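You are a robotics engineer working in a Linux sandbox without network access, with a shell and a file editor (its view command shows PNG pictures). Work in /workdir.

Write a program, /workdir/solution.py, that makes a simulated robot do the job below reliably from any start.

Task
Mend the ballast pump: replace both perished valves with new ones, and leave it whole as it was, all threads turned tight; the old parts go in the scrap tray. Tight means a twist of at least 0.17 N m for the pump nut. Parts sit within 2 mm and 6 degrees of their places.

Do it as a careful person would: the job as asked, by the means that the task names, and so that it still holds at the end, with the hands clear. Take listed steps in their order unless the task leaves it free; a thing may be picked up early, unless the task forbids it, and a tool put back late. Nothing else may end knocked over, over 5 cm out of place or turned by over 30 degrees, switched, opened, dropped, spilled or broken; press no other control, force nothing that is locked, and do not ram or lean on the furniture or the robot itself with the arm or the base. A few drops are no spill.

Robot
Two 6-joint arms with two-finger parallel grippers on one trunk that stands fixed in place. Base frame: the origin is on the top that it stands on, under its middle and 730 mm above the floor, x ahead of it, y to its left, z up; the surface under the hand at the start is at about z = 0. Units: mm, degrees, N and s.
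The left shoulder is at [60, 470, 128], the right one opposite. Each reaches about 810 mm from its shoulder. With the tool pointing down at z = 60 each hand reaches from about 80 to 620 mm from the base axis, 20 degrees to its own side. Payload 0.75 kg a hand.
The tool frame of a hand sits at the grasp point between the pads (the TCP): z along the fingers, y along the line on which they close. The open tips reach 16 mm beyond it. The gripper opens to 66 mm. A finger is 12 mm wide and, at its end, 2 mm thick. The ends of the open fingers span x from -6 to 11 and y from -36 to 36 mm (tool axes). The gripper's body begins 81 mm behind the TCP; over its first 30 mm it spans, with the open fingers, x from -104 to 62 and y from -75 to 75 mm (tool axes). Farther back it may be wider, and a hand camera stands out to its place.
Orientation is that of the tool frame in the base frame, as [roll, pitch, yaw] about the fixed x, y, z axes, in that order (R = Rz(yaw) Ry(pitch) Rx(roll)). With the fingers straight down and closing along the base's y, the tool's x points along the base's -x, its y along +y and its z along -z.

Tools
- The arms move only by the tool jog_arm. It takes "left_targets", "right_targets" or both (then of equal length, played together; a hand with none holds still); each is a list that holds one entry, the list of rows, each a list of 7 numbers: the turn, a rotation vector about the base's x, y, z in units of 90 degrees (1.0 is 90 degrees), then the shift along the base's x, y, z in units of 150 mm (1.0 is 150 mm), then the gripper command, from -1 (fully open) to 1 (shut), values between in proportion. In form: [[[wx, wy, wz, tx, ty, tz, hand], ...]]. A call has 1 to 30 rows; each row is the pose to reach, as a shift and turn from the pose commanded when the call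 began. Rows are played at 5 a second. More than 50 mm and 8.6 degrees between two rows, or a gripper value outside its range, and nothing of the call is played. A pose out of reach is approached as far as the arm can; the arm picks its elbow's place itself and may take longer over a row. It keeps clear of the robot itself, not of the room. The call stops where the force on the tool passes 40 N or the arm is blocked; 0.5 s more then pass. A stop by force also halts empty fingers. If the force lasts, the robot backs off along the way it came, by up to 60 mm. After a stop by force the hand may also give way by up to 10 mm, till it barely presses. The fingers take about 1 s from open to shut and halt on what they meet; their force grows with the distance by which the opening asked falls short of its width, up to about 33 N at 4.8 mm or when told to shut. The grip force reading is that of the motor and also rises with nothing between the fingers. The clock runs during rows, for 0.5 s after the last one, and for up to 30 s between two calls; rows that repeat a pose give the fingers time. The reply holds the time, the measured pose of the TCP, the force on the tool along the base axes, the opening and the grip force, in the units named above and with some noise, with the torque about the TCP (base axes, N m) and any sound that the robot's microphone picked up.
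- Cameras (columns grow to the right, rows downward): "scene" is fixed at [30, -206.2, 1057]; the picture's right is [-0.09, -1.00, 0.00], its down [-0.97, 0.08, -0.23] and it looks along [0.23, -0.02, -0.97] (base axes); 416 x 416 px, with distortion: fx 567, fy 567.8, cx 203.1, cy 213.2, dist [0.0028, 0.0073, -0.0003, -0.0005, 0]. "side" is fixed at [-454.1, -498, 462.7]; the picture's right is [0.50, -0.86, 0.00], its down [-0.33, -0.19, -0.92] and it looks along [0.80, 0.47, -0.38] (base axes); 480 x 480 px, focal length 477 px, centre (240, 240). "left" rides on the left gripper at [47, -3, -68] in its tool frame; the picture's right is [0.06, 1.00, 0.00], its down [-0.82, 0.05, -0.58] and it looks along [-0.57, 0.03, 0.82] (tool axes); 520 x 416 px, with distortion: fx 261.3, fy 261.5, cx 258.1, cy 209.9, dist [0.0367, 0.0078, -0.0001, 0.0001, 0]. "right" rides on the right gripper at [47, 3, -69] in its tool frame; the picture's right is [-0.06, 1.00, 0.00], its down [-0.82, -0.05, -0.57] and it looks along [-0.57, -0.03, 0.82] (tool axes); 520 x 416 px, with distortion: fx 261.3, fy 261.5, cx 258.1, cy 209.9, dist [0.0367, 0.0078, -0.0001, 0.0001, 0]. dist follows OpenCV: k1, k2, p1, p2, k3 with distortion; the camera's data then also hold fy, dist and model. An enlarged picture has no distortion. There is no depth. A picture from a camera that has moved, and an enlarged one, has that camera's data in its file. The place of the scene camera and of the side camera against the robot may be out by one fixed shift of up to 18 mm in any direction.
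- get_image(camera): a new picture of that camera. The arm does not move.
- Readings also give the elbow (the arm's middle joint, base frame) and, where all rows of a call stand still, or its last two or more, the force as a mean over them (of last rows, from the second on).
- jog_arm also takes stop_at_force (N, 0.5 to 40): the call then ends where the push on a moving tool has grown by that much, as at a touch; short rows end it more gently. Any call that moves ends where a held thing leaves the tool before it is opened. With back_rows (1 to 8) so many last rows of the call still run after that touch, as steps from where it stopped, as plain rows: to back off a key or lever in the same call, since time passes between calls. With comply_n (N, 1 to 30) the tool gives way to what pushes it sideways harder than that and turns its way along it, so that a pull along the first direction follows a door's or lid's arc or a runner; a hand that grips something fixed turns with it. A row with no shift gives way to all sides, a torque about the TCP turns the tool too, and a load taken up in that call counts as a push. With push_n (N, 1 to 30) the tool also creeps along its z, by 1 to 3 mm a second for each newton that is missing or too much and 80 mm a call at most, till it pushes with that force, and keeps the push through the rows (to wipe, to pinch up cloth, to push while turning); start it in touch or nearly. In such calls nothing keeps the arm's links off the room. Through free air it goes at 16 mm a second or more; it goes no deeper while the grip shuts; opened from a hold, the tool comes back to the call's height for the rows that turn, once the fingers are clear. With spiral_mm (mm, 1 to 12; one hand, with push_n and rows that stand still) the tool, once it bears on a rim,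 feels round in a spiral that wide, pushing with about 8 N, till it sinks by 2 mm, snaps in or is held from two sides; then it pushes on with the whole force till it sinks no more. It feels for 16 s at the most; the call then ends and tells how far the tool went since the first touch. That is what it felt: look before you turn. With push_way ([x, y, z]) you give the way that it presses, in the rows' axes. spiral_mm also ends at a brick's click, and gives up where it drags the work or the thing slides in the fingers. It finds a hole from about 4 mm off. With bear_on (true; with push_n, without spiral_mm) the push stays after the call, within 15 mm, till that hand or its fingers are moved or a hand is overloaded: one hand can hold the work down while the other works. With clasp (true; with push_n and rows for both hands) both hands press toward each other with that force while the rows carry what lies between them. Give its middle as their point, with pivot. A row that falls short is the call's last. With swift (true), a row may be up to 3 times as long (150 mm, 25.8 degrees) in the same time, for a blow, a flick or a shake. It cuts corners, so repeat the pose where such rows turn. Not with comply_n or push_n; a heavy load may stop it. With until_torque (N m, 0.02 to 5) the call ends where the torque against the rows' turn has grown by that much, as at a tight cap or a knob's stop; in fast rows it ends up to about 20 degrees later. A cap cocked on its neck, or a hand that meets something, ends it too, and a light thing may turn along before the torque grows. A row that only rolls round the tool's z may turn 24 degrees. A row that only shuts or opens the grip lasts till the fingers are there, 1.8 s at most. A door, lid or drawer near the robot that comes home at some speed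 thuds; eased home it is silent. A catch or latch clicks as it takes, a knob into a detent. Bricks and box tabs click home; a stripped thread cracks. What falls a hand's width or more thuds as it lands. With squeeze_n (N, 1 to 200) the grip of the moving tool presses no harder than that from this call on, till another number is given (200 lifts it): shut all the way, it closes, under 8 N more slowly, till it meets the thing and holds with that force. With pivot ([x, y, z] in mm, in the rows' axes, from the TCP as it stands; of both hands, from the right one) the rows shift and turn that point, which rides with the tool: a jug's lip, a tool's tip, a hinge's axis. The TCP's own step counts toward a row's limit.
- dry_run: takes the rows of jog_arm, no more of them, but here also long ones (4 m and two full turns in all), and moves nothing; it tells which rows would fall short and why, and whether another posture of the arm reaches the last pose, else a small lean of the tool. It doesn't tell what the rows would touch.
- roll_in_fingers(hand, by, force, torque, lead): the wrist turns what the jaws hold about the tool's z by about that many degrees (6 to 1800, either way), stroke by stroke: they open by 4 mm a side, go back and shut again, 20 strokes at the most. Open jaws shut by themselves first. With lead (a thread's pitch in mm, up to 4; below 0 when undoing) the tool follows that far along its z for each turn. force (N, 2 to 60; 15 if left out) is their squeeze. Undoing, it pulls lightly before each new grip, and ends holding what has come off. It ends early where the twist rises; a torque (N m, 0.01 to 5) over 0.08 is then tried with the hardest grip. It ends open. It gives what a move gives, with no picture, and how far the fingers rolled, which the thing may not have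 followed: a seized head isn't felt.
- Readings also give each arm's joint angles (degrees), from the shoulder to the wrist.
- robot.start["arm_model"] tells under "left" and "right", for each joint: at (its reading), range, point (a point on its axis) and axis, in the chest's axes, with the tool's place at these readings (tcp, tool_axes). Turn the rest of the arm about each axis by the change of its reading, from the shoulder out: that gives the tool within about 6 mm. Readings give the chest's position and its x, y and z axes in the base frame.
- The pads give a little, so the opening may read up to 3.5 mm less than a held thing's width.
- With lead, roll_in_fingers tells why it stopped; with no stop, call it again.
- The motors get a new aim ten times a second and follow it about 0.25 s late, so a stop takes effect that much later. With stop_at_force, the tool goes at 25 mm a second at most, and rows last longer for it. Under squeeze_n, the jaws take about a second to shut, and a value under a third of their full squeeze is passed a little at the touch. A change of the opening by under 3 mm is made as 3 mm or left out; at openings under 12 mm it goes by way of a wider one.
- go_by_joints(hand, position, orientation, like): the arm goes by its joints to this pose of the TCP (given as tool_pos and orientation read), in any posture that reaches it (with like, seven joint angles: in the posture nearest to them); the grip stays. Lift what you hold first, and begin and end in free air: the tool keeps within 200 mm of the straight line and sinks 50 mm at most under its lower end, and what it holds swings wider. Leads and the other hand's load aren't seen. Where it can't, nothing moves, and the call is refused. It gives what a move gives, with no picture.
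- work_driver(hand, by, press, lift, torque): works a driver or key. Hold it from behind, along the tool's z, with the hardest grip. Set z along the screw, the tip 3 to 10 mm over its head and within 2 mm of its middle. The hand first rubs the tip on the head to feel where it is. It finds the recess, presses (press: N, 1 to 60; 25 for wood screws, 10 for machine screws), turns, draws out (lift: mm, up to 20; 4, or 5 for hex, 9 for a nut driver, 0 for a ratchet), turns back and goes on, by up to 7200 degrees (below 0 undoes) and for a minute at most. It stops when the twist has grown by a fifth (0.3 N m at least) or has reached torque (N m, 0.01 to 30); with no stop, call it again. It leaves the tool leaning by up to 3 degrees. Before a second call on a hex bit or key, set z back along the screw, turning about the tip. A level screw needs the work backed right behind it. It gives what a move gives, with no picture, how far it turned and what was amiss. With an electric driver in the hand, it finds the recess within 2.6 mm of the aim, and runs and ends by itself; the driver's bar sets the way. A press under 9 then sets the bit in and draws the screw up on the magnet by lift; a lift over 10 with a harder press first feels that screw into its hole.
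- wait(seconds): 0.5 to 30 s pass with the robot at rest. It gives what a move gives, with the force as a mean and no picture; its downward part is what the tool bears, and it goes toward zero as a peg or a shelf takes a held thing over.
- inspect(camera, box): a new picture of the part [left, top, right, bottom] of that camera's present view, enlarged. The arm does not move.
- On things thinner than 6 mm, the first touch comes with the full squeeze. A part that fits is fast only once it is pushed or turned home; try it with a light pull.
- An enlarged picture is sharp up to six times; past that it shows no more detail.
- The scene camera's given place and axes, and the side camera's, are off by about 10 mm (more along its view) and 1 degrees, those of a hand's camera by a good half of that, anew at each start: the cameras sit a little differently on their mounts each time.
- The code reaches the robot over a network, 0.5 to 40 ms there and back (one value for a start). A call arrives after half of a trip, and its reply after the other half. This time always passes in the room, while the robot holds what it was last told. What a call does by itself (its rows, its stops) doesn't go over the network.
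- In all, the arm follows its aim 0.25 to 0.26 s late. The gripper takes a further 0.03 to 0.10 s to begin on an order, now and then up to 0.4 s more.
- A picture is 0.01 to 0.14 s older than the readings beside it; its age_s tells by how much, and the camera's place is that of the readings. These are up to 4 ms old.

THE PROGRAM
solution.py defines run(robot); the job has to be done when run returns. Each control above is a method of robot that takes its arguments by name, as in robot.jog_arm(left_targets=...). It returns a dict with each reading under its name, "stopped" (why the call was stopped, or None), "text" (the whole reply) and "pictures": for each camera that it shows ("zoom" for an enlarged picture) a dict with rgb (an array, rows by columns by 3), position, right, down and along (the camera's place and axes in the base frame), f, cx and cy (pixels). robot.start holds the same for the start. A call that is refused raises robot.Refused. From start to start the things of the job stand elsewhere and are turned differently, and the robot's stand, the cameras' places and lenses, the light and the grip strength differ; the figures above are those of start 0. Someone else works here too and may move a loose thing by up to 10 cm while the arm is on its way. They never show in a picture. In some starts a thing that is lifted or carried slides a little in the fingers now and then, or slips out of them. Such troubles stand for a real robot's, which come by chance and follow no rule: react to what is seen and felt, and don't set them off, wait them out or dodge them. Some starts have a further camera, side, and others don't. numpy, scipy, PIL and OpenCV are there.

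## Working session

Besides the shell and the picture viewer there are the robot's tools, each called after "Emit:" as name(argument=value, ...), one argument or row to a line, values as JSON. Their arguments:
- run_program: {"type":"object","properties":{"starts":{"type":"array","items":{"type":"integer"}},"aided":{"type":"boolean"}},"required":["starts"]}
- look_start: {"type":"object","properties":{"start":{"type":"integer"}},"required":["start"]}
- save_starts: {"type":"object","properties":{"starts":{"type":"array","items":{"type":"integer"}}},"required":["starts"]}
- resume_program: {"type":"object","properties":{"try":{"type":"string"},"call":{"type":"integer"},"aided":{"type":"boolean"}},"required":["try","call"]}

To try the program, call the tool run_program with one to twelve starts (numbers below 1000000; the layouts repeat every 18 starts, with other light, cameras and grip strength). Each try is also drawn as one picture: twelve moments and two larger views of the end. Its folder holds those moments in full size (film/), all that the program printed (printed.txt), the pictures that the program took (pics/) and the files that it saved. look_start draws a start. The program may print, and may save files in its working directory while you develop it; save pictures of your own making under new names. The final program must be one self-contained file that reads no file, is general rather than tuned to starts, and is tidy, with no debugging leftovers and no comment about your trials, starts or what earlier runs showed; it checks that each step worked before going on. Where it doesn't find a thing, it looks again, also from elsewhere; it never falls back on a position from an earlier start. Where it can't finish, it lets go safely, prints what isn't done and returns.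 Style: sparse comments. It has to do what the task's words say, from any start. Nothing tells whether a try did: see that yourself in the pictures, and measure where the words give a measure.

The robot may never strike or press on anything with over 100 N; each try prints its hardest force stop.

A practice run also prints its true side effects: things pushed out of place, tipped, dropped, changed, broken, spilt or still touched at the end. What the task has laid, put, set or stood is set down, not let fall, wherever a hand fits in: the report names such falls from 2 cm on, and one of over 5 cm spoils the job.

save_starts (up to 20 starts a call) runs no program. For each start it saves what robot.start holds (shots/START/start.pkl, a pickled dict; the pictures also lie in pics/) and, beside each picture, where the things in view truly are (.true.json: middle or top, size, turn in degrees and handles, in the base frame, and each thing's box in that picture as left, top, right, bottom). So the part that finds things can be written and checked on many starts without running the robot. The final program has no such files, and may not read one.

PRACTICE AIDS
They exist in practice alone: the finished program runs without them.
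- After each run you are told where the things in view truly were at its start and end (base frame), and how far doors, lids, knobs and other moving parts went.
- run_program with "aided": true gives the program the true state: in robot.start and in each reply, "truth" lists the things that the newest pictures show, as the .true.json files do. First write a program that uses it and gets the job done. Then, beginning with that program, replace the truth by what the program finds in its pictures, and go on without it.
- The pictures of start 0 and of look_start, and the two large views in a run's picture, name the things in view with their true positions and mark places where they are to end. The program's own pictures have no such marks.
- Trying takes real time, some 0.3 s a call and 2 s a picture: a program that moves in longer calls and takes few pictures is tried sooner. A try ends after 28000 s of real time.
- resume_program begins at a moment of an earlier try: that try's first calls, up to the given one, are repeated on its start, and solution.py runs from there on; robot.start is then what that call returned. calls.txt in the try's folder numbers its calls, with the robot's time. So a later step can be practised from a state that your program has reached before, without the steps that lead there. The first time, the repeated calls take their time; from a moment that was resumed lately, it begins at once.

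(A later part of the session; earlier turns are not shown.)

Emit:
run_program(
  starts=[109,13,96,108,110,111,112,115,120,123,125,117],
  aided=true,
)

```text
start 109: the program ran to its end; ended at 877 s after 429 calls; force stops 0; side effects: none; picture: runs/032_start109/film.png
truly, at the start (base frame, mm): new valve middle [330.0, -65.0, 12.0], turned 74.0 degrees; new valve middle [228.0, -6.0, 12.0], turned 23.0 degrees; valve plate middle [220.0, -100.0, 52.0], turned -90.0 degrees; pump head middle [212.0, -100.0, 70.0], turned -90.0 degrees; clamp bar middle [220.0, -100.0, 86.0], turned -90.0 degrees; pump nut middle [220.0, -55.0, 96.0], turned -90.0 degrees; pump nut middle [220.0, -145.0, 96.0], turned -90.0 degrees; scrap tray top [234.0, -320.0, 4.0], turned 149.0 degrees; large gear middle [240.0, 446.0, 38.0], turned -90.0 degrees; large gear middle [240.0, 524.0, 38.0], turned -90.0 degrees; gear holder middle [240.0, 485.0, 10.0], turned -90.0 degrees; scrap tray middle [234.0, -320.0, 11.0], turned -31.0 degrees; bearing bar middle [360.0, 290.0, 17.0], turned -90.0 degrees; bar rest middle [360.0, 310.0, 7.0], turned -90.0 degrees; leaflet middle [539.0, 320.0, 133.0], turned -90.0 degrees; leaflet middle [552.0, -261.0, 133.0], turned -93.0 degrees
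truly, at the end (base frame, mm): new valve middle [330.0, -65.0, 12.0], turned 74.0 degrees; new valve middle [228.0, -6.0, 12.0], turned 23.0 degrees; valve plate middle [220.0, -100.0, 52.0], turned -90.0 degrees; pump head middle [137.0, -160.0, 11.0], turned -90.0 degrees; clamp bar middle [344.0, 19.0, 5.0], turned 179.0 degrees; pump nut middle [176.0, -246.0, 7.0], turned -175.0 degrees; pump nut middle [355.0, -139.0, 7.0], turned 160.0 degrees; perished valve middle [220.0, -117.0, 50.0], turned -90.0 degrees; scrap tray middle [234.0, -320.0, 11.0], turned -31.0 degrees; gearbox nut middle [145.0, 95.0, 7.0], turned -90.0 degrees; gearbox nut middle [207.0, 95.0, 7.0], turned -90.0 degrees; drive joint middle [275.0, 95.0, 15.0], turned -90.0 degrees; large gear middle [240.0, 446.0, 38.0], turned -90.0 degrees; drive joint middle [330.0, 95.0, 15.0], turned -90.0 degrees; large gear middle [240.0, 524.0, 38.0], turned -90.0 degrees; gear holder middle [240.0, 485.0, 10.0], turned -90.0 degrees
Mishap: the arm was stopped: injected: the thing left
Mishap: the arm was stopped: injected: the thing left
Mishap: the fingers met something
Mishap: the fingers met something
Mishap: the fingers met something
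Mishap: the fingers met something
Mishap: the fingers met something
Mishap: the fingers met something
Mishap: the fingers met something
END step 4 Trouble: the fingers met something

start 13: the program ran to its end; ended at 3082 s after 1503 calls; force stops 0; side effects: none; picture: runs/032_start13/film.png
truly, at the start (base frame, mm): new valve middle [217.0, -302.0, 12.0], turned -103.0 degrees; new valve middle [200.0, -173.0, 12.0], turned 131.0 degrees; valve plate middle [320.0, -100.0, 52.0], turned -90.0 degrees; pump head middle [312.0, -100.0, 70.0], turned -90.0 degrees; clamp bar middle [320.0, -100.0, 86.0], turned -90.0 degrees; pump nut middle [320.0, -55.0, 96.0], turned -90.0 degrees; pump nut middle [320.0, -145.0, 96.0], turned -90.0 degrees; scrap tray top [299.0, -272.0, 4.0], turned 73.0 degrees; large gear middle [340.0, 446.0, 38.0], turned -90.0 degrees; large gear middle [340.0, 524.0, 38.0], turned -90.0 degrees; gear holder middle [340.0, 485.0, 10.0], turned -90.0 degrees; scrap tray middle [299.0, -272.0, 11.0], turned -107.0 degrees; bar rest middle [460.0, 310.0, 7.0], turned -90.0 degrees; bearing bar middle [460.0, 290.0, 17.0], turned -90.0 degrees; bronze bush middle [235.0, 350.0, 8.0], turned -90.0 degrees; leaflet middle [639.0, 320.0, 133.0], turned -90.0 degrees
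truly, at the end (base frame, mm): new valve middle [217.0, -302.0, 12.0], turned -103.0 degrees; new valve middle [200.0, -173.0, 12.0], turned 131.0 degrees; valve plate middle [320.0, -99.0, 52.0], turned -90.0 degrees; pump head middle [106.0, -183.0, 30.0], turned -1.0 degrees; clamp bar middle [398.0, -285.0, 5.0], turned -90.0 degrees; pump nut middle [146.0, -258.0, 7.0], turned 102.0 degrees; pump nut middle [206.0, -236.0, 7.0], turned 136.0 degrees; perished valve middle [320.0, -83.0, 50.0], turned -90.0 degrees; perished valve middle [320.0, -117.0, 50.0], turned -90.0 degrees; scrap tray top [299.0, -272.0, 4.0], turned 73.0 degrees; leaflet middle [583.0, -167.0, 133.0], turned -87.0 degrees; drive joint middle [430.0, 95.0, 15.0], turned -90.0 degrees; drive joint middle [375.0, 95.0, 15.0], turned -90.0 degrees; large gear middle [340.0, 446.0, 38.0], turned -90.0 degrees; large gear middle [340.0, 524.0, 38.0], turned -90.0 degrees; gear holder middle [340.0, 485.0, 10.0], turned -90.0 degrees
Mishap: staged
Mishap: staged
Mishap: the pump head does not stay in its place
Mishap: the pump head does not stay in its place
Mishap: a pose is out of reach
Mishap: a pose is out of reach
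Mishap: the pump head does not stay in its place
Mishap: the pump head does not stay in its place
Mishap: the pump head does not stay in its place
Mishap: the pump head does not stay in its place
Mishap: the pump head does not stay in its place
Mishap: the pump head does not stay in its place
Mishap: a pose is out of reach
END step 9 RuntimeError: call cap

start 96: the program ran to its end; ended at 1897 s after 1164 calls; force stops 0; side effects: none; picture: runs/032_start96/film.png
truly, at the start (base frame, mm): new valve middle [234.0, 8.0, 12.0], turned -130.0 degrees; new valve middle [171.0, -154.0, 12.0], turned -55.0 degrees; valve plate middle [270.0, -100.0, 52.0], turned -90.0 degrees; pump head middle [262.0, -100.0, 70.0], turned -90.0 degrees; clamp bar middle [270.0, -100.0, 86.0], turned -90.0 degrees; pump nut middle [270.0, -55.0, 96.0], turned -90.0 degrees; pump nut middle [270.0, -145.0, 96.0], turned -90.0 degrees; scrap tray top [215.0, -248.0, 4.0], turned 112.0 degrees; large gear middle [290.0, 446.0, 38.0], turned -90.0 degrees; large gear middle [290.0, 524.0, 38.0], turned -90.0 degrees; gear holder middle [290.0, 485.0, 10.0], turned -90.0 degrees; scrap tray middle [215.0, -248.0, 11.0], turned -68.0 degrees; bearing bar middle [410.0, 290.0, 17.0], turned -90.0 degrees; bar rest middle [410.0, 310.0, 7.0], turned -90.0 degrees; bronze bush middle [185.0, 295.0, 8.0], turned -90.0 degrees; leaflet middle [574.0, -219.0, 133.0], turned -99.0 degrees
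truly, at the end (base frame, mm): new valve middle [270.0, -117.0, 50.0], turned -90.0 degrees; new valve middle [270.0, -83.0, 50.0], turned -89.0 degrees; valve plate middle [270.0, -99.0, 52.0], turned 90.0 degrees; pump head middle [261.0, -100.0, 70.0], turned -90.0 degrees; clamp bar middle [269.0, -99.0, 85.0], turned -90.0 degrees; pump nut middle [270.0, -55.0, 96.0], turned 52.0 degrees; pump nut middle [270.0, -145.0, 96.0], turned 69.0 degrees; perished valve middle [223.0, -266.0, 16.0], turned -59.0 degrees; perished valve middle [210.0, -231.0, 16.0], turned -60.0 degrees; scrap tray top [215.0, -248.0, 4.0], turned 112.0 degrees; large gear middle [290.0, 446.0, 38.0], turned -90.0 degrees; large gear middle [290.0, 524.0, 38.0], turned -90.0 degrees; drive joint middle [325.0, 95.0, 15.0], turned -90.0 degrees; gearbox nut middle [257.0, 95.0, 7.0], turned -90.0 degrees; gear holder middle [290.0, 485.0, 10.0], turned -90.0 degrees; gearbox nut middle [195.0, 95.0, 7.0], turned -90.0 degrees
Mishap: the arm was stopped: injected: the thing left
Mishap: the arm was stopped: injected: the thing left
Mishap: the arm was stopped: injected: the thing left
Mishap: the arm was stopped: injected: the thing left
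END ok

start 108: the program ran to its end; ended at 1306 s after 773 calls; force stops 0; side effects: none; picture: runs/032_start108/film.png
truly, at the start (base frame, mm): new valve middle [365.0, -50.0, 12.0], turned 24.0 degrees; new valve middle [139.0, -50.0, 12.0], turned 115.0 degrees; valve plate middle [270.0, -100.0, 52.0], turned -90.0 degrees; pump head middle [261.0, -100.0, 70.0], turned -90.0 degrees; clamp bar middle [270.0, -100.0, 86.0], turned -90.0 degrees; pump nut middle [270.0, -55.0, 96.0], turned -90.0 degrees; pump nut middle [270.0, -145.0, 96.0], turned -90.0 degrees; scrap tray top [76.0, -256.0, 4.0], turned 119.0 degrees; leaflet middle [563.0, -264.0, 133.0], turned -102.0 degrees; leaflet middle [589.0, 320.0, 133.0], turned -90.0 degrees; bar rest middle [410.0, 310.0, 7.0], turned -90.0 degrees; bearing bar middle [410.0, 290.0, 17.0], turned -90.0 degrees; beacon mast middle [322.0, -607.0, 31.0], turned -90.0 degrees; snorkel mast middle [322.0, -645.0, 34.0], turned -90.0 degrees; scrap tray middle [76.0, -256.0, 11.0], turned -61.0 degrees; mast holder middle [322.0, -645.0, 9.0], turned -90.0 degrees
truly, at the end (base frame, mm): new valve middle [270.0, -117.0, 50.0], turned 90.0 degrees; new valve middle [491.0, 103.0, 8.0], turned 68.0 degrees; valve plate middle [332.0, -225.0, 7.0], turned -151.0 degrees; pump head middle [156.0, -151.0, 11.0], turned -91.0 degrees; clamp bar middle [179.0, 18.0, 5.0], turned -61.0 degrees; pump nut middle [359.0, 13.0, 7.0], turned 157.0 degrees; pump nut middle [405.0, -107.0, 7.0], turned 133.0 degrees; perished valve middle [87.0, -272.0, 16.0], turned -61.0 degrees; perished valve middle [67.0, -238.0, 16.0], turned -61.0 degrees; scrap tray top [76.0, -256.0, 4.0],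 turned 120.0 degrees; scrap tray middle [76.0, -256.0, 11.0], turned -60.0 degrees; leaflet middle [589.0, 320.0, 133.0], turned -90.0 degrees; bar rest middle [410.0, 310.0, 7.0], turned -90.0 degrees; bearing bar middle [410.0, 290.0, 17.0], turned -90.0 degrees; leaflet middle [563.0, -264.0, 133.0], turned -102.0 degrees; snorkel mast middle [322.0, -645.0, 34.0], turned -90.0 degrees
Mishap: the arm was stopped: injected: the thing left
Mishap: the arm was stopped: injected: the thing left
Mishap: the arm was stopped: injected: the thing left
Mishap: the arm was stopped: injected: the thing left
Mishap: the hand finds no room at the new valve
Mishap: the hand finds no room at the new valve
Mishap: the hand finds no room at the new valve
Mishap: the hand finds no room at the new valve
Mishap: the hand finds no room at the new valve
Mishap: the hand finds no room at the new valve
Mishap: the hand finds no room at the new valve
END step 9 Trouble: the hand finds no room at the new valve

start 110: the program ran to its end; ended at 1135 s after 673 calls; force stops 0; side effects: none; picture: runs/032_start110/film.png
truly, at the start (base frame, mm): new valve middle [312.0, -7.0, 12.0], turned -90.0 degrees; new valve middle [298.0, 33.0, 12.0], turned -105.0 degrees; valve plate middle [320.0, -100.0, 52.0], turned -90.0 degrees; pump head middle [311.0, -100.0, 70.0], turned -90.0 degrees; clamp bar middle [320.0, -100.0, 86.0], turned -90.0 degrees; pump nut middle [320.0, -55.0, 96.0], turned -90.0 degrees; pump nut middle [320.0, -145.0, 96.0], turned -90.0 degrees; scrap tray top [284.0, -240.0, 4.0], turned -21.0 degrees; gearbox nut middle [307.0, 95.0, 7.0], turned -90.0 degrees; leaflet middle [555.0, -276.0, 133.0], turned -80.0 degrees; gearbox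 nut middle [245.0, 95.0, 7.0], turned -90.0 degrees; drive joint middle [375.0, 95.0, 15.0], turned -90.0 degrees; drive joint middle [430.0, 95.0, 15.0], turned -90.0 degrees; bronze bush middle [235.0, 185.0, 8.0], turned -90.0 degrees; beacon mast middle [372.0, -607.0, 31.0], turned -90.0 degrees; bronze bush middle [235.0, 240.0, 8.0], turned -90.0 degrees
truly, at the end (base frame, mm): new valve middle [312.0, -7.0, 12.0], turned -90.0 degrees; new valve middle [298.0, 33.0, 12.0], turned -105.0 degrees; valve plate middle [320.0, -100.0, 52.0], turned 90.0 degrees; pump head middle [311.0, -100.0, 70.0], turned -90.0 degrees; clamp bar middle [320.0, -101.0, 86.0], turned -90.0 degrees; pump nut middle [155.0, -187.0, 7.0], turned 127.0 degrees; pump nut middle [118.0, -91.0, 7.0], turned 103.0 degrees; scrap tray top [284.0, -240.0, 4.0], turned -21.0 degrees; large gear middle [340.0, 446.0, 38.0], turned -90.0 degrees; large gear middle [340.0, 524.0, 38.0], turned -90.0 degrees; gear holder middle [340.0, 485.0, 10.0], turned -90.0 degrees; scrap tray middle [284.0, -240.0, 11.0], turned 159.0 degrees; bronze bush middle [235.0, 350.0, 8.0], turned -90.0 degrees; drive joint middle [375.0, 95.0, 15.0], turned -90.0 degrees; gearbox nut middle [307.0, 95.0, 7.0], turned -90.0 degrees; gearbox nut middle [245.0, 95.0, 7.0], turned -90.0 degrees
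Mishap: the valve plate does not stay in its place
END ok

start 111: the program ran to its end; ended at 1261 s after 731 calls; force stops 0; side effects: none; picture: runs/032_start111/film.png
truly, at the start (base frame, mm): new valve middle [314.0, 11.0, 12.0], turned 38.0 degrees; new valve middle [20.0, -153.0, 12.0], turned 155.0 degrees; valve plate middle [220.0, -100.0, 52.0], turned -90.0 degrees; pump head middle [212.0, -100.0, 70.0], turned -90.0 degrees; clamp bar middle [220.0, -100.0, 86.0], turned -90.0 degrees; pump nut middle [220.0, -55.0, 96.0], turned -90.0 degrees; pump nut middle [220.0, -145.0, 96.0], turned -90.0 degrees; scrap tray top [286.0, -325.0, 4.0], turned 106.0 degrees; large gear middle [240.0, 446.0, 38.0], turned -90.0 degrees; large gear middle [240.0, 524.0, 38.0], turned -90.0 degrees; gear holder middle [240.0, 485.0, 10.0], turned -90.0 degrees; scrap tray middle [286.0, -325.0, 11.0], turned -74.0 degrees; bearing bar middle [360.0, 290.0, 17.0], turned -90.0 degrees; bar rest middle [360.0, 310.0, 7.0], turned -90.0 degrees; leaflet middle [539.0, 320.0, 133.0], turned -90.0 degrees; bronze bush middle [135.0, 350.0, 8.0], turned -90.0 degrees
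truly, at the end (base frame, mm): new valve middle [314.0, 11.0, 12.0], turned 38.0 degrees; new valve middle [20.0, -153.0, 12.0], turned 155.0 degrees; valve plate middle [162.0, -281.0, 7.0], turned -121.0 degrees; pump head middle [94.0, -174.0, 11.0], turned -90.0 degrees; clamp bar middle [220.0, -392.0, 5.0], turned -60.0 degrees; pump nut middle [153.0, 18.0, 7.0], turned 157.0 degrees; pump nut middle [258.0, -236.0, 7.0], turned -15.0 degrees; perished valve middle [220.0, -83.0, 50.0], turned -90.0 degrees; perished valve middle [220.0, -117.0, 50.0], turned -90.0 degrees; scrap tray top [286.0, -325.0, 4.0], turned 106.0 degrees; scrap tray middle [286.0, -325.0, 11.0], turned -74.0 degrees; large gear middle [240.0, 446.0, 38.0], turned -90.0 degrees; large gear middle [240.0, 524.0, 38.0], turned -90.0 degrees; gear holder middle [240.0, 485.0, 10.0], turned -90.0 degrees; leaflet middle [492.0, -128.0, 133.0], turned -99.0 degrees; bearing bar middle [360.0, 290.0, 17.0], turned -90.0 degrees
Mishap: the fingers met something
Mishap: the fingers met something
Mishap: the fingers met something
Mishap: the fingers met something
Mishap: the fingers met something
Mishap: the fingers met something
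Mishap: the fingers met something
Mishap: the fingers met something
END step 8 Trouble: the fingers met something

start 112: the program ran to its end; ended at 1995 s after 898 calls; force stops 0; side effects: none; picture: runs/032_start112/film.png
truly, at the start (base frame, mm): new valve middle [200.0, 1.0, 12.0], turned -15.0 degrees; new valve middle [138.0, -116.0, 12.0], turned 81.0 degrees; valve plate middle [220.0, -100.0, 52.0], turned -90.0 degrees; pump head middle [212.0, -100.0, 70.0], turned -90.0 degrees; clamp bar middle [220.0, -100.0, 86.0], turned -90.0 degrees; pump nut middle [220.0, -55.0, 96.0], turned -90.0 degrees; pump nut middle [220.0, -145.0, 96.0], turned -90.0 degrees; scrap tray top [241.0, -308.0, 4.0], turned 76.0 degrees; large gear middle [240.0, 446.0, 38.0], turned -90.0 degrees; large gear middle [240.0, 524.0, 38.0], turned -90.0 degrees; gear holder middle [240.0, 485.0, 10.0], turned -90.0 degrees; scrap tray middle [241.0, -308.0, 11.0], turned -104.0 degrees; bearing bar middle [360.0, 290.0, 17.0], turned -90.0 degrees; bar rest middle [360.0, 310.0, 7.0], turned -90.0 degrees; leaflet middle [539.0, 320.0, 133.0], turned -90.0 degrees; leaflet middle [509.0, -175.0, 133.0], turned -99.0 degrees
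truly, at the end (base frame, mm): new valve middle [200.0, 1.0, 12.0], turned -15.0 degrees; new valve middle [138.0, -116.0, 12.0], turned 81.0 degrees; valve plate middle [219.0, -100.0, 52.0], turned -90.0 degrees; pump head middle [211.0, -100.0, 70.0], turned -90.0 degrees; clamp bar middle [114.0, -213.0, 55.0], turned -31.0 degrees; pump nut middle [32.0, -151.0, 7.0], turned 61.0 degrees; pump nut middle [346.0, -101.0, 7.0], turned 125.0 degrees; scrap tray top [241.0, -308.0, 4.0], turned 76.0 degrees; scrap tray middle [241.0, -308.0, 11.0], turned -104.0 degrees; gearbox nut middle [145.0, 95.0, 7.0], turned -90.0 degrees; gearbox nut middle [207.0, 95.0, 7.0], turned -90.0 degrees; large gear middle [240.0, 446.0, 38.0], turned -90.0 degrees; large gear middle [240.0, 524.0, 38.0], turned -90.0 degrees; drive joint middle [275.0, 95.0, 15.0], turned -90.0 degrees; gear holder middle [240.0, 485.0, 10.0], turned -90.0 degrees; bronze bush middle [135.0, 185.0, 8.0], turned -90.0 degrees
Mishap: there is no room for the valve plate
Mishap: the clamp bar does not stand up
Mishap: row 2 steps farther than a row can; nothing moved
Mishap: row 11 steps farther than a row can; nothing moved
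Mishap: the clamp bar is not found
Mishap: the clamp bar is not found
END step 10 Lost: the clamp bar is not found

start 115: the program ran to its end; ended at 1996 s after 1223 calls; force stops 0; side effects: none; picture: runs/032_start115/film.png
truly, at the start (base frame, mm): new valve middle [240.0, -121.0, 12.0], turned 96.0 degrees; new valve middle [215.0, -300.0, 12.0], turned 86.0 degrees; valve plate middle [320.0, -100.0, 52.0], turned -90.0 degrees; pump head middle [312.0, -100.0, 70.0], turned -90.0 degrees; clamp bar middle [320.0, -100.0, 86.0], turned -90.0 degrees; pump nut middle [320.0, -55.0, 96.0], turned -90.0 degrees; pump nut middle [320.0, -145.0, 96.0], turned -90.0 degrees; scrap tray top [403.0, -303.0, 4.0], turned 110.0 degrees; large gear middle [340.0, 446.0, 38.0], turned -90.0 degrees; large gear middle [340.0, 524.0, 38.0], turned -90.0 degrees; gear holder middle [340.0, 485.0, 10.0], turned -90.0 degrees; scrap tray middle [403.0, -303.0, 11.0], turned -70.0 degrees; bronze bush middle [235.0, 350.0, 8.0], turned -90.0 degrees; bronze bush middle [235.0, 295.0, 8.0], turned -90.0 degrees; bearing bar middle [460.0, 290.0, 17.0], turned -90.0 degrees; bar rest middle [460.0, 310.0, 7.0], turned -90.0 degrees
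truly, at the end (base frame, mm): new valve middle [320.0, -83.0, 50.0], turned 90.0 degrees; new valve middle [320.0, -117.0, 50.0], turned 90.0 degrees; valve plate middle [320.0, -99.0, 52.0], turned 90.0 degrees; pump head middle [311.0, -100.0, 70.0], turned -90.0 degrees; clamp bar middle [320.0, -100.0, 85.0], turned -90.0 degrees; pump nut middle [320.0, -55.0, 96.0], turned 54.0 degrees; pump nut middle [320.0, -145.0, 96.0], turned 108.0 degrees; perished valve middle [397.0, -283.0, 16.0], turned -90.0 degrees; perished valve middle [406.0, -322.0, 12.0], turned 148.0 degrees; scrap tray top [403.0, -303.0, 4.0], turned 110.0 degrees; drive joint middle [375.0, 95.0, 15.0], turned -90.0 degrees; gearbox nut middle [307.0, 95.0, 7.0], turned -90.0 degrees; large gear middle [340.0, 446.0, 38.0], turned -90.0 degrees; gearbox nut middle [245.0, 95.0, 7.0], turned -90.0 degrees; large gear middle [340.0, 524.0, 38.0], turned -90.0 degrees; drive joint middle [430.0, 95.0, 15.0], turned -90.0 degrees
Mishap: the arm was stopped: injected: the thing left
Mishap: the arm was stopped: injected: the thing left
Mishap: the arm was stopped: injected: the thing left
Mishap: the arm was stopped: injected: the thing left
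Mishap: the fingers missed the perished valve
Mishap: the fingers missed the perished valve
END ok

start 120: the program ran to its end; ended at 1020 s after 592 calls; force stops 0; side effects: pump valve on the floor; picture: runs/032_start120/film.png
truly, at the start (base frame, mm): new valve middle [190.0, -139.0, 12.0], turned -37.0 degrees; new valve middle [216.0, -46.0, 12.0], turned -177.0 degrees; valve plate middle [320.0, -100.0, 52.0], turned -90.0 degrees; pump head middle [312.0, -100.0, 70.0], turned -90.0 degrees; clamp bar middle [320.0, -100.0, 86.0], turned -90.0 degrees; pump nut middle [320.0, -55.0, 96.0], turned -90.0 degrees; pump nut middle [320.0, -145.0, 96.0], turned -90.0 degrees; scrap tray top [351.0, -317.0, 4.0], turned 67.0 degrees; large gear middle [340.0, 446.0, 38.0], turned -90.0 degrees; large gear middle [340.0, 524.0, 38.0], turned -90.0 degrees; gear holder middle [340.0, 485.0, 10.0], turned -90.0 degrees; scrap tray middle [351.0, -317.0, 11.0], turned -113.0 degrees; beacon mast middle [372.0, -607.0, 31.0], turned -90.0 degrees; snorkel mast middle [372.0, -645.0, 34.0], turned -90.0 degrees; bearing bar middle [460.0, 290.0, 17.0], turned -90.0 degrees; bar rest middle [460.0, 310.0, 7.0], turned -90.0 degrees
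truly, at the end (base frame, mm): new valve middle [-1871.0, 562.0, -722.0], turned -121.0 degrees; new valve middle [216.0, -46.0, 12.0], turned -177.0 degrees; valve plate middle [101.0, -113.0, 7.0], turned -120.0 degrees; pump head middle [239.0, -227.0, 11.0], turned -60.0 degrees; clamp bar middle [154.0, 11.0, 5.0], turned -150.0 degrees; pump nut middle [233.0, 7.0, 7.0], turned 96.0 degrees; pump nut middle [136.0, -186.0, 7.0], turned 102.0 degrees; scrap tray top [351.0, -317.0, 4.0], turned 67.0 degrees; large gear middle [340.0, 446.0, 38.0], turned -90.0 degrees; large gear middle [340.0, 524.0, 38.0], turned -90.0 degrees; drive joint middle [375.0, 95.0, 15.0], turned -90.0 degrees; drive joint middle [430.0, 95.0, 15.0], turned -90.0 degrees; leaflet middle [600.0, -181.0, 133.0], turned -98.0 degrees; gear holder middle [340.0, 485.0, 10.0], turned -90.0 degrees; gearbox nut middle [307.0, 95.0, 7.0], turned -90.0 degrees; gearbox nut middle [245.0, 95.0, 7.0], turned -90.0 degrees
Mishap: the clamp bar does not come down
Mishap: the arm was stopped: stopped in row 8 (right hand): the held thing left the tool; the commanded pose is now the measured one
Mishap: the arm was stopped: injected: the thing left
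Mishap: the new valve is not found
Mishap: the new valve is not found
END step 8 Lost: the new valve is not found

start 123: the program ran to its end; ended at 1736 s after 1060 calls; force stops 0; side effects: none; picture: runs/032_start123/film.png
truly, at the start (base frame, mm): new valve middle [166.0, -311.0, 12.0], turned 33.0 degrees; new valve middle [155.0, -146.0, 12.0], turned -2.0 degrees; valve plate middle [320.0, -150.0, 52.0], turned -90.0 degrees; pump head middle [311.0, -150.0, 70.0], turned -90.0 degrees; clamp bar middle [320.0, -150.0, 86.0], turned -90.0 degrees; pump nut middle [320.0, -105.0, 96.0], turned -90.0 degrees; pump nut middle [320.0, -195.0, 96.0], turned -90.0 degrees; scrap tray top [311.0, -301.0, 4.0], turned -17.0 degrees; large gear middle [340.0, 474.0, 38.0], turned -90.0 degrees; large gear middle [340.0, 396.0, 38.0], turned -90.0 degrees; gear holder middle [340.0, 435.0, 10.0], turned -90.0 degrees; scrap tray middle [311.0, -301.0, 11.0], turned 163.0 degrees; leaflet middle [563.0, -182.0, 133.0], turned -86.0 degrees; bar rest middle [460.0, 260.0, 7.0], turned -90.0 degrees; bearing bar middle [460.0, 240.0, 17.0], turned -90.0 degrees; bronze bush middle [235.0, 300.0, 8.0], turned -90.0 degrees
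truly, at the end (base frame, mm): new valve middle [166.0, -311.0, 12.0], turned 33.0 degrees; new valve middle [155.0, -146.0, 12.0], turned -2.0 degrees; valve plate middle [321.0, -150.0, 52.0], turned -90.0 degrees; pump head middle [311.0, -150.0, 70.0], turned -90.0 degrees; clamp bar middle [320.0, -149.0, 86.0], turned -90.0 degrees; pump nut middle [132.0, -230.0, 7.0], turned -26.0 degrees; pump nut middle [335.0, 1.0, 7.0], turned 142.0 degrees; scrap tray top [311.0, -301.0, 4.0], turned -17.0 degrees; large gear middle [340.0, 474.0, 38.0], turned -90.0 degrees; large gear middle [340.0, 396.0, 38.0], turned -90.0 degrees; gear holder middle [340.0, 435.0, 10.0], turned -90.0 degrees; leaflet middle [563.0, -182.0, 133.0], turned -86.0 degrees; scrap tray middle [311.0, -301.0, 11.0], turned 163.0 degrees; drive joint middle [375.0, 45.0, 15.0], turned -90.0 degrees; gearbox nut middle [307.0, 45.0, 7.0], turned -90.0 degrees; gearbox nut middle [245.0, 45.0, 7.0], turned -90.0 degrees
Mishap: the nut slides over the thread: it is upside down
Mishap: staged
END ok

start 125: the program ran to its end; ended at 1761 s after 1085 calls; force stops 0; side effects: none; picture: runs/032_start125/film.png
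truly, at the start (base frame, mm): new valve middle [377.0, 7.0, 12.0], turned -167.0 degrees; new valve middle [147.0, -21.0, 12.0], turned 47.0 degrees; valve plate middle [320.0, -100.0, 52.0], turned -90.0 degrees; pump head middle [311.0, -100.0, 70.0], turned -90.0 degrees; clamp bar middle [320.0, -100.0, 86.0], turned -90.0 degrees; pump nut middle [320.0, -55.0, 96.0], turned -90.0 degrees; pump nut middle [320.0, -145.0, 96.0], turned -90.0 degrees; scrap tray top [330.0, -255.0, 4.0], turned 66.0 degrees; gearbox nut middle [307.0, 95.0, 7.0], turned -90.0 degrees; gearbox nut middle [245.0, 95.0, 7.0], turned -90.0 degrees; scrap tray middle [330.0, -255.0, 11.0], turned -114.0 degrees; drive joint middle [375.0, 95.0, 15.0], turned -90.0 degrees; drive joint middle [430.0, 95.0, 15.0], turned -90.0 degrees; bronze bush middle [235.0, 185.0, 8.0], turned -90.0 degrees; bronze bush middle [235.0, 240.0, 8.0], turned -90.0 degrees; leaflet middle [609.0, -202.0, 133.0], turned -79.0 degrees
truly, at the end (base frame, mm): new valve middle [320.0, -117.0, 50.0], turned -89.0 degrees; new valve middle [320.0, -83.0, 50.0], turned 89.0 degrees; valve plate middle [320.0, -100.0, 52.0], turned -90.0 degrees; pump head middle [311.0, -100.0, 70.0], turned -90.0 degrees; clamp bar middle [320.0, -100.0, 85.0], turned -90.0 degrees; pump nut middle [320.0, -55.0, 96.0], turned -151.0 degrees; pump nut middle [320.0, -145.0, 96.0], turned 25.0 degrees; perished valve middle [338.0, -236.0, 16.0], turned -150.0 degrees; perished valve middle [321.0, -272.0, 16.0], turned -91.0 degrees; scrap tray top [330.0, -255.0, 4.0], turned 66.0 degrees; drive joint middle [375.0, 95.0, 15.0], turned -90.0 degrees; gearbox nut middle [307.0, 95.0, 7.0], turned -90.0 degrees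; gearbox nut middle [245.0, 95.0, 7.0], turned -90.0 degrees; drive joint middle [430.0, 95.0, 15.0], turned -90.0 degrees; scrap tray middle [330.0, -255.0, 11.0], turned -114.0 degrees; bronze bush middle [235.0, 185.0, 8.0], turned -90.0 degrees
Mishap: the arm was stopped: injected: the thing left
Mishap: the arm was stopped: injected: the thing left
Mishap: the arm was stopped: injected: the thing left
Mishap: the arm was stopped: injected: the thing left
END ok

start 117: the program ran to its end; ended at 1809 s after 979 calls; force stops 0; side effects: none; picture: runs/032_start117/film.png
truly, at the start (base frame, mm): new valve middle [192.0, -11.0, 12.0], turned -16.0 degrees; new valve middle [209.0, -135.0, 12.0], turned 152.0 degrees; valve plate middle [270.0, -150.0, 52.0], turned -90.0 degrees; pump head middle [262.0, -150.0, 70.0], turned -90.0 degrees; clamp bar middle [270.0, -150.0, 86.0], turned -90.0 degrees; pump nut middle [270.0, -105.0, 96.0], turned -90.0 degrees; pump nut middle [270.0, -195.0, 96.0], turned -90.0 degrees; scrap tray top [117.0, -156.0, 4.0], turned 99.0 degrees; large gear middle [290.0, 474.0, 38.0], turned -90.0 degrees; large gear middle [290.0, 396.0, 38.0], turned -90.0 degrees; gear holder middle [290.0, 435.0, 10.0], turned -90.0 degrees; bronze bush middle [185.0, 300.0, 8.0], turned -90.0 degrees; bar rest middle [410.0, 260.0, 7.0], turned -90.0 degrees; bearing bar middle [410.0, 240.0, 17.0], turned -90.0 degrees; leaflet middle [476.0, -247.0, 133.0], turned -101.0 degrees; bronze bush middle [185.0, 245.0, 8.0], turned -90.0 degrees
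truly, at the end (base frame, mm): new valve middle [192.0, -11.0, 12.0], turned -16.0 degrees; new valve middle [209.0, -135.0, 12.0], turned 152.0 degrees; valve plate middle [270.0, -149.0, 52.0], turned -90.0 degrees; pump head middle [261.0, -150.0, 70.0], turned -90.0 degrees; clamp bar middle [270.0, -150.0, 86.0], turned -90.0 degrees; pump nut middle [89.0, -256.0, 7.0], turned 99.0 degrees; pump nut middle [151.0, -54.0, 7.0], turned 105.0 degrees; scrap tray top [117.0, -156.0, 4.0], turned 99.0 degrees; leaflet middle [476.0, -247.0, 133.0], turned -101.0 degrees; scrap tray middle [117.0, -156.0, 11.0], turned -81.0 degrees; large gear middle [290.0, 474.0, 38.0], turned -90.0 degrees; large gear middle [290.0, 396.0, 38.0], turned -90.0 degrees; gear holder middle [290.0, 435.0, 10.0], turned -90.0 degrees; drive joint middle [325.0, 45.0, 15.0], turned -90.0 degrees; gearbox nut middle [257.0, 45.0, 7.0], turned -90.0 degrees; gearbox nut middle [195.0, 45.0, 7.0], turned -90.0 degrees
Mishap: staged
Mishap: the fingers met something
Mishap: the valve plate does not stand up
END ok
```

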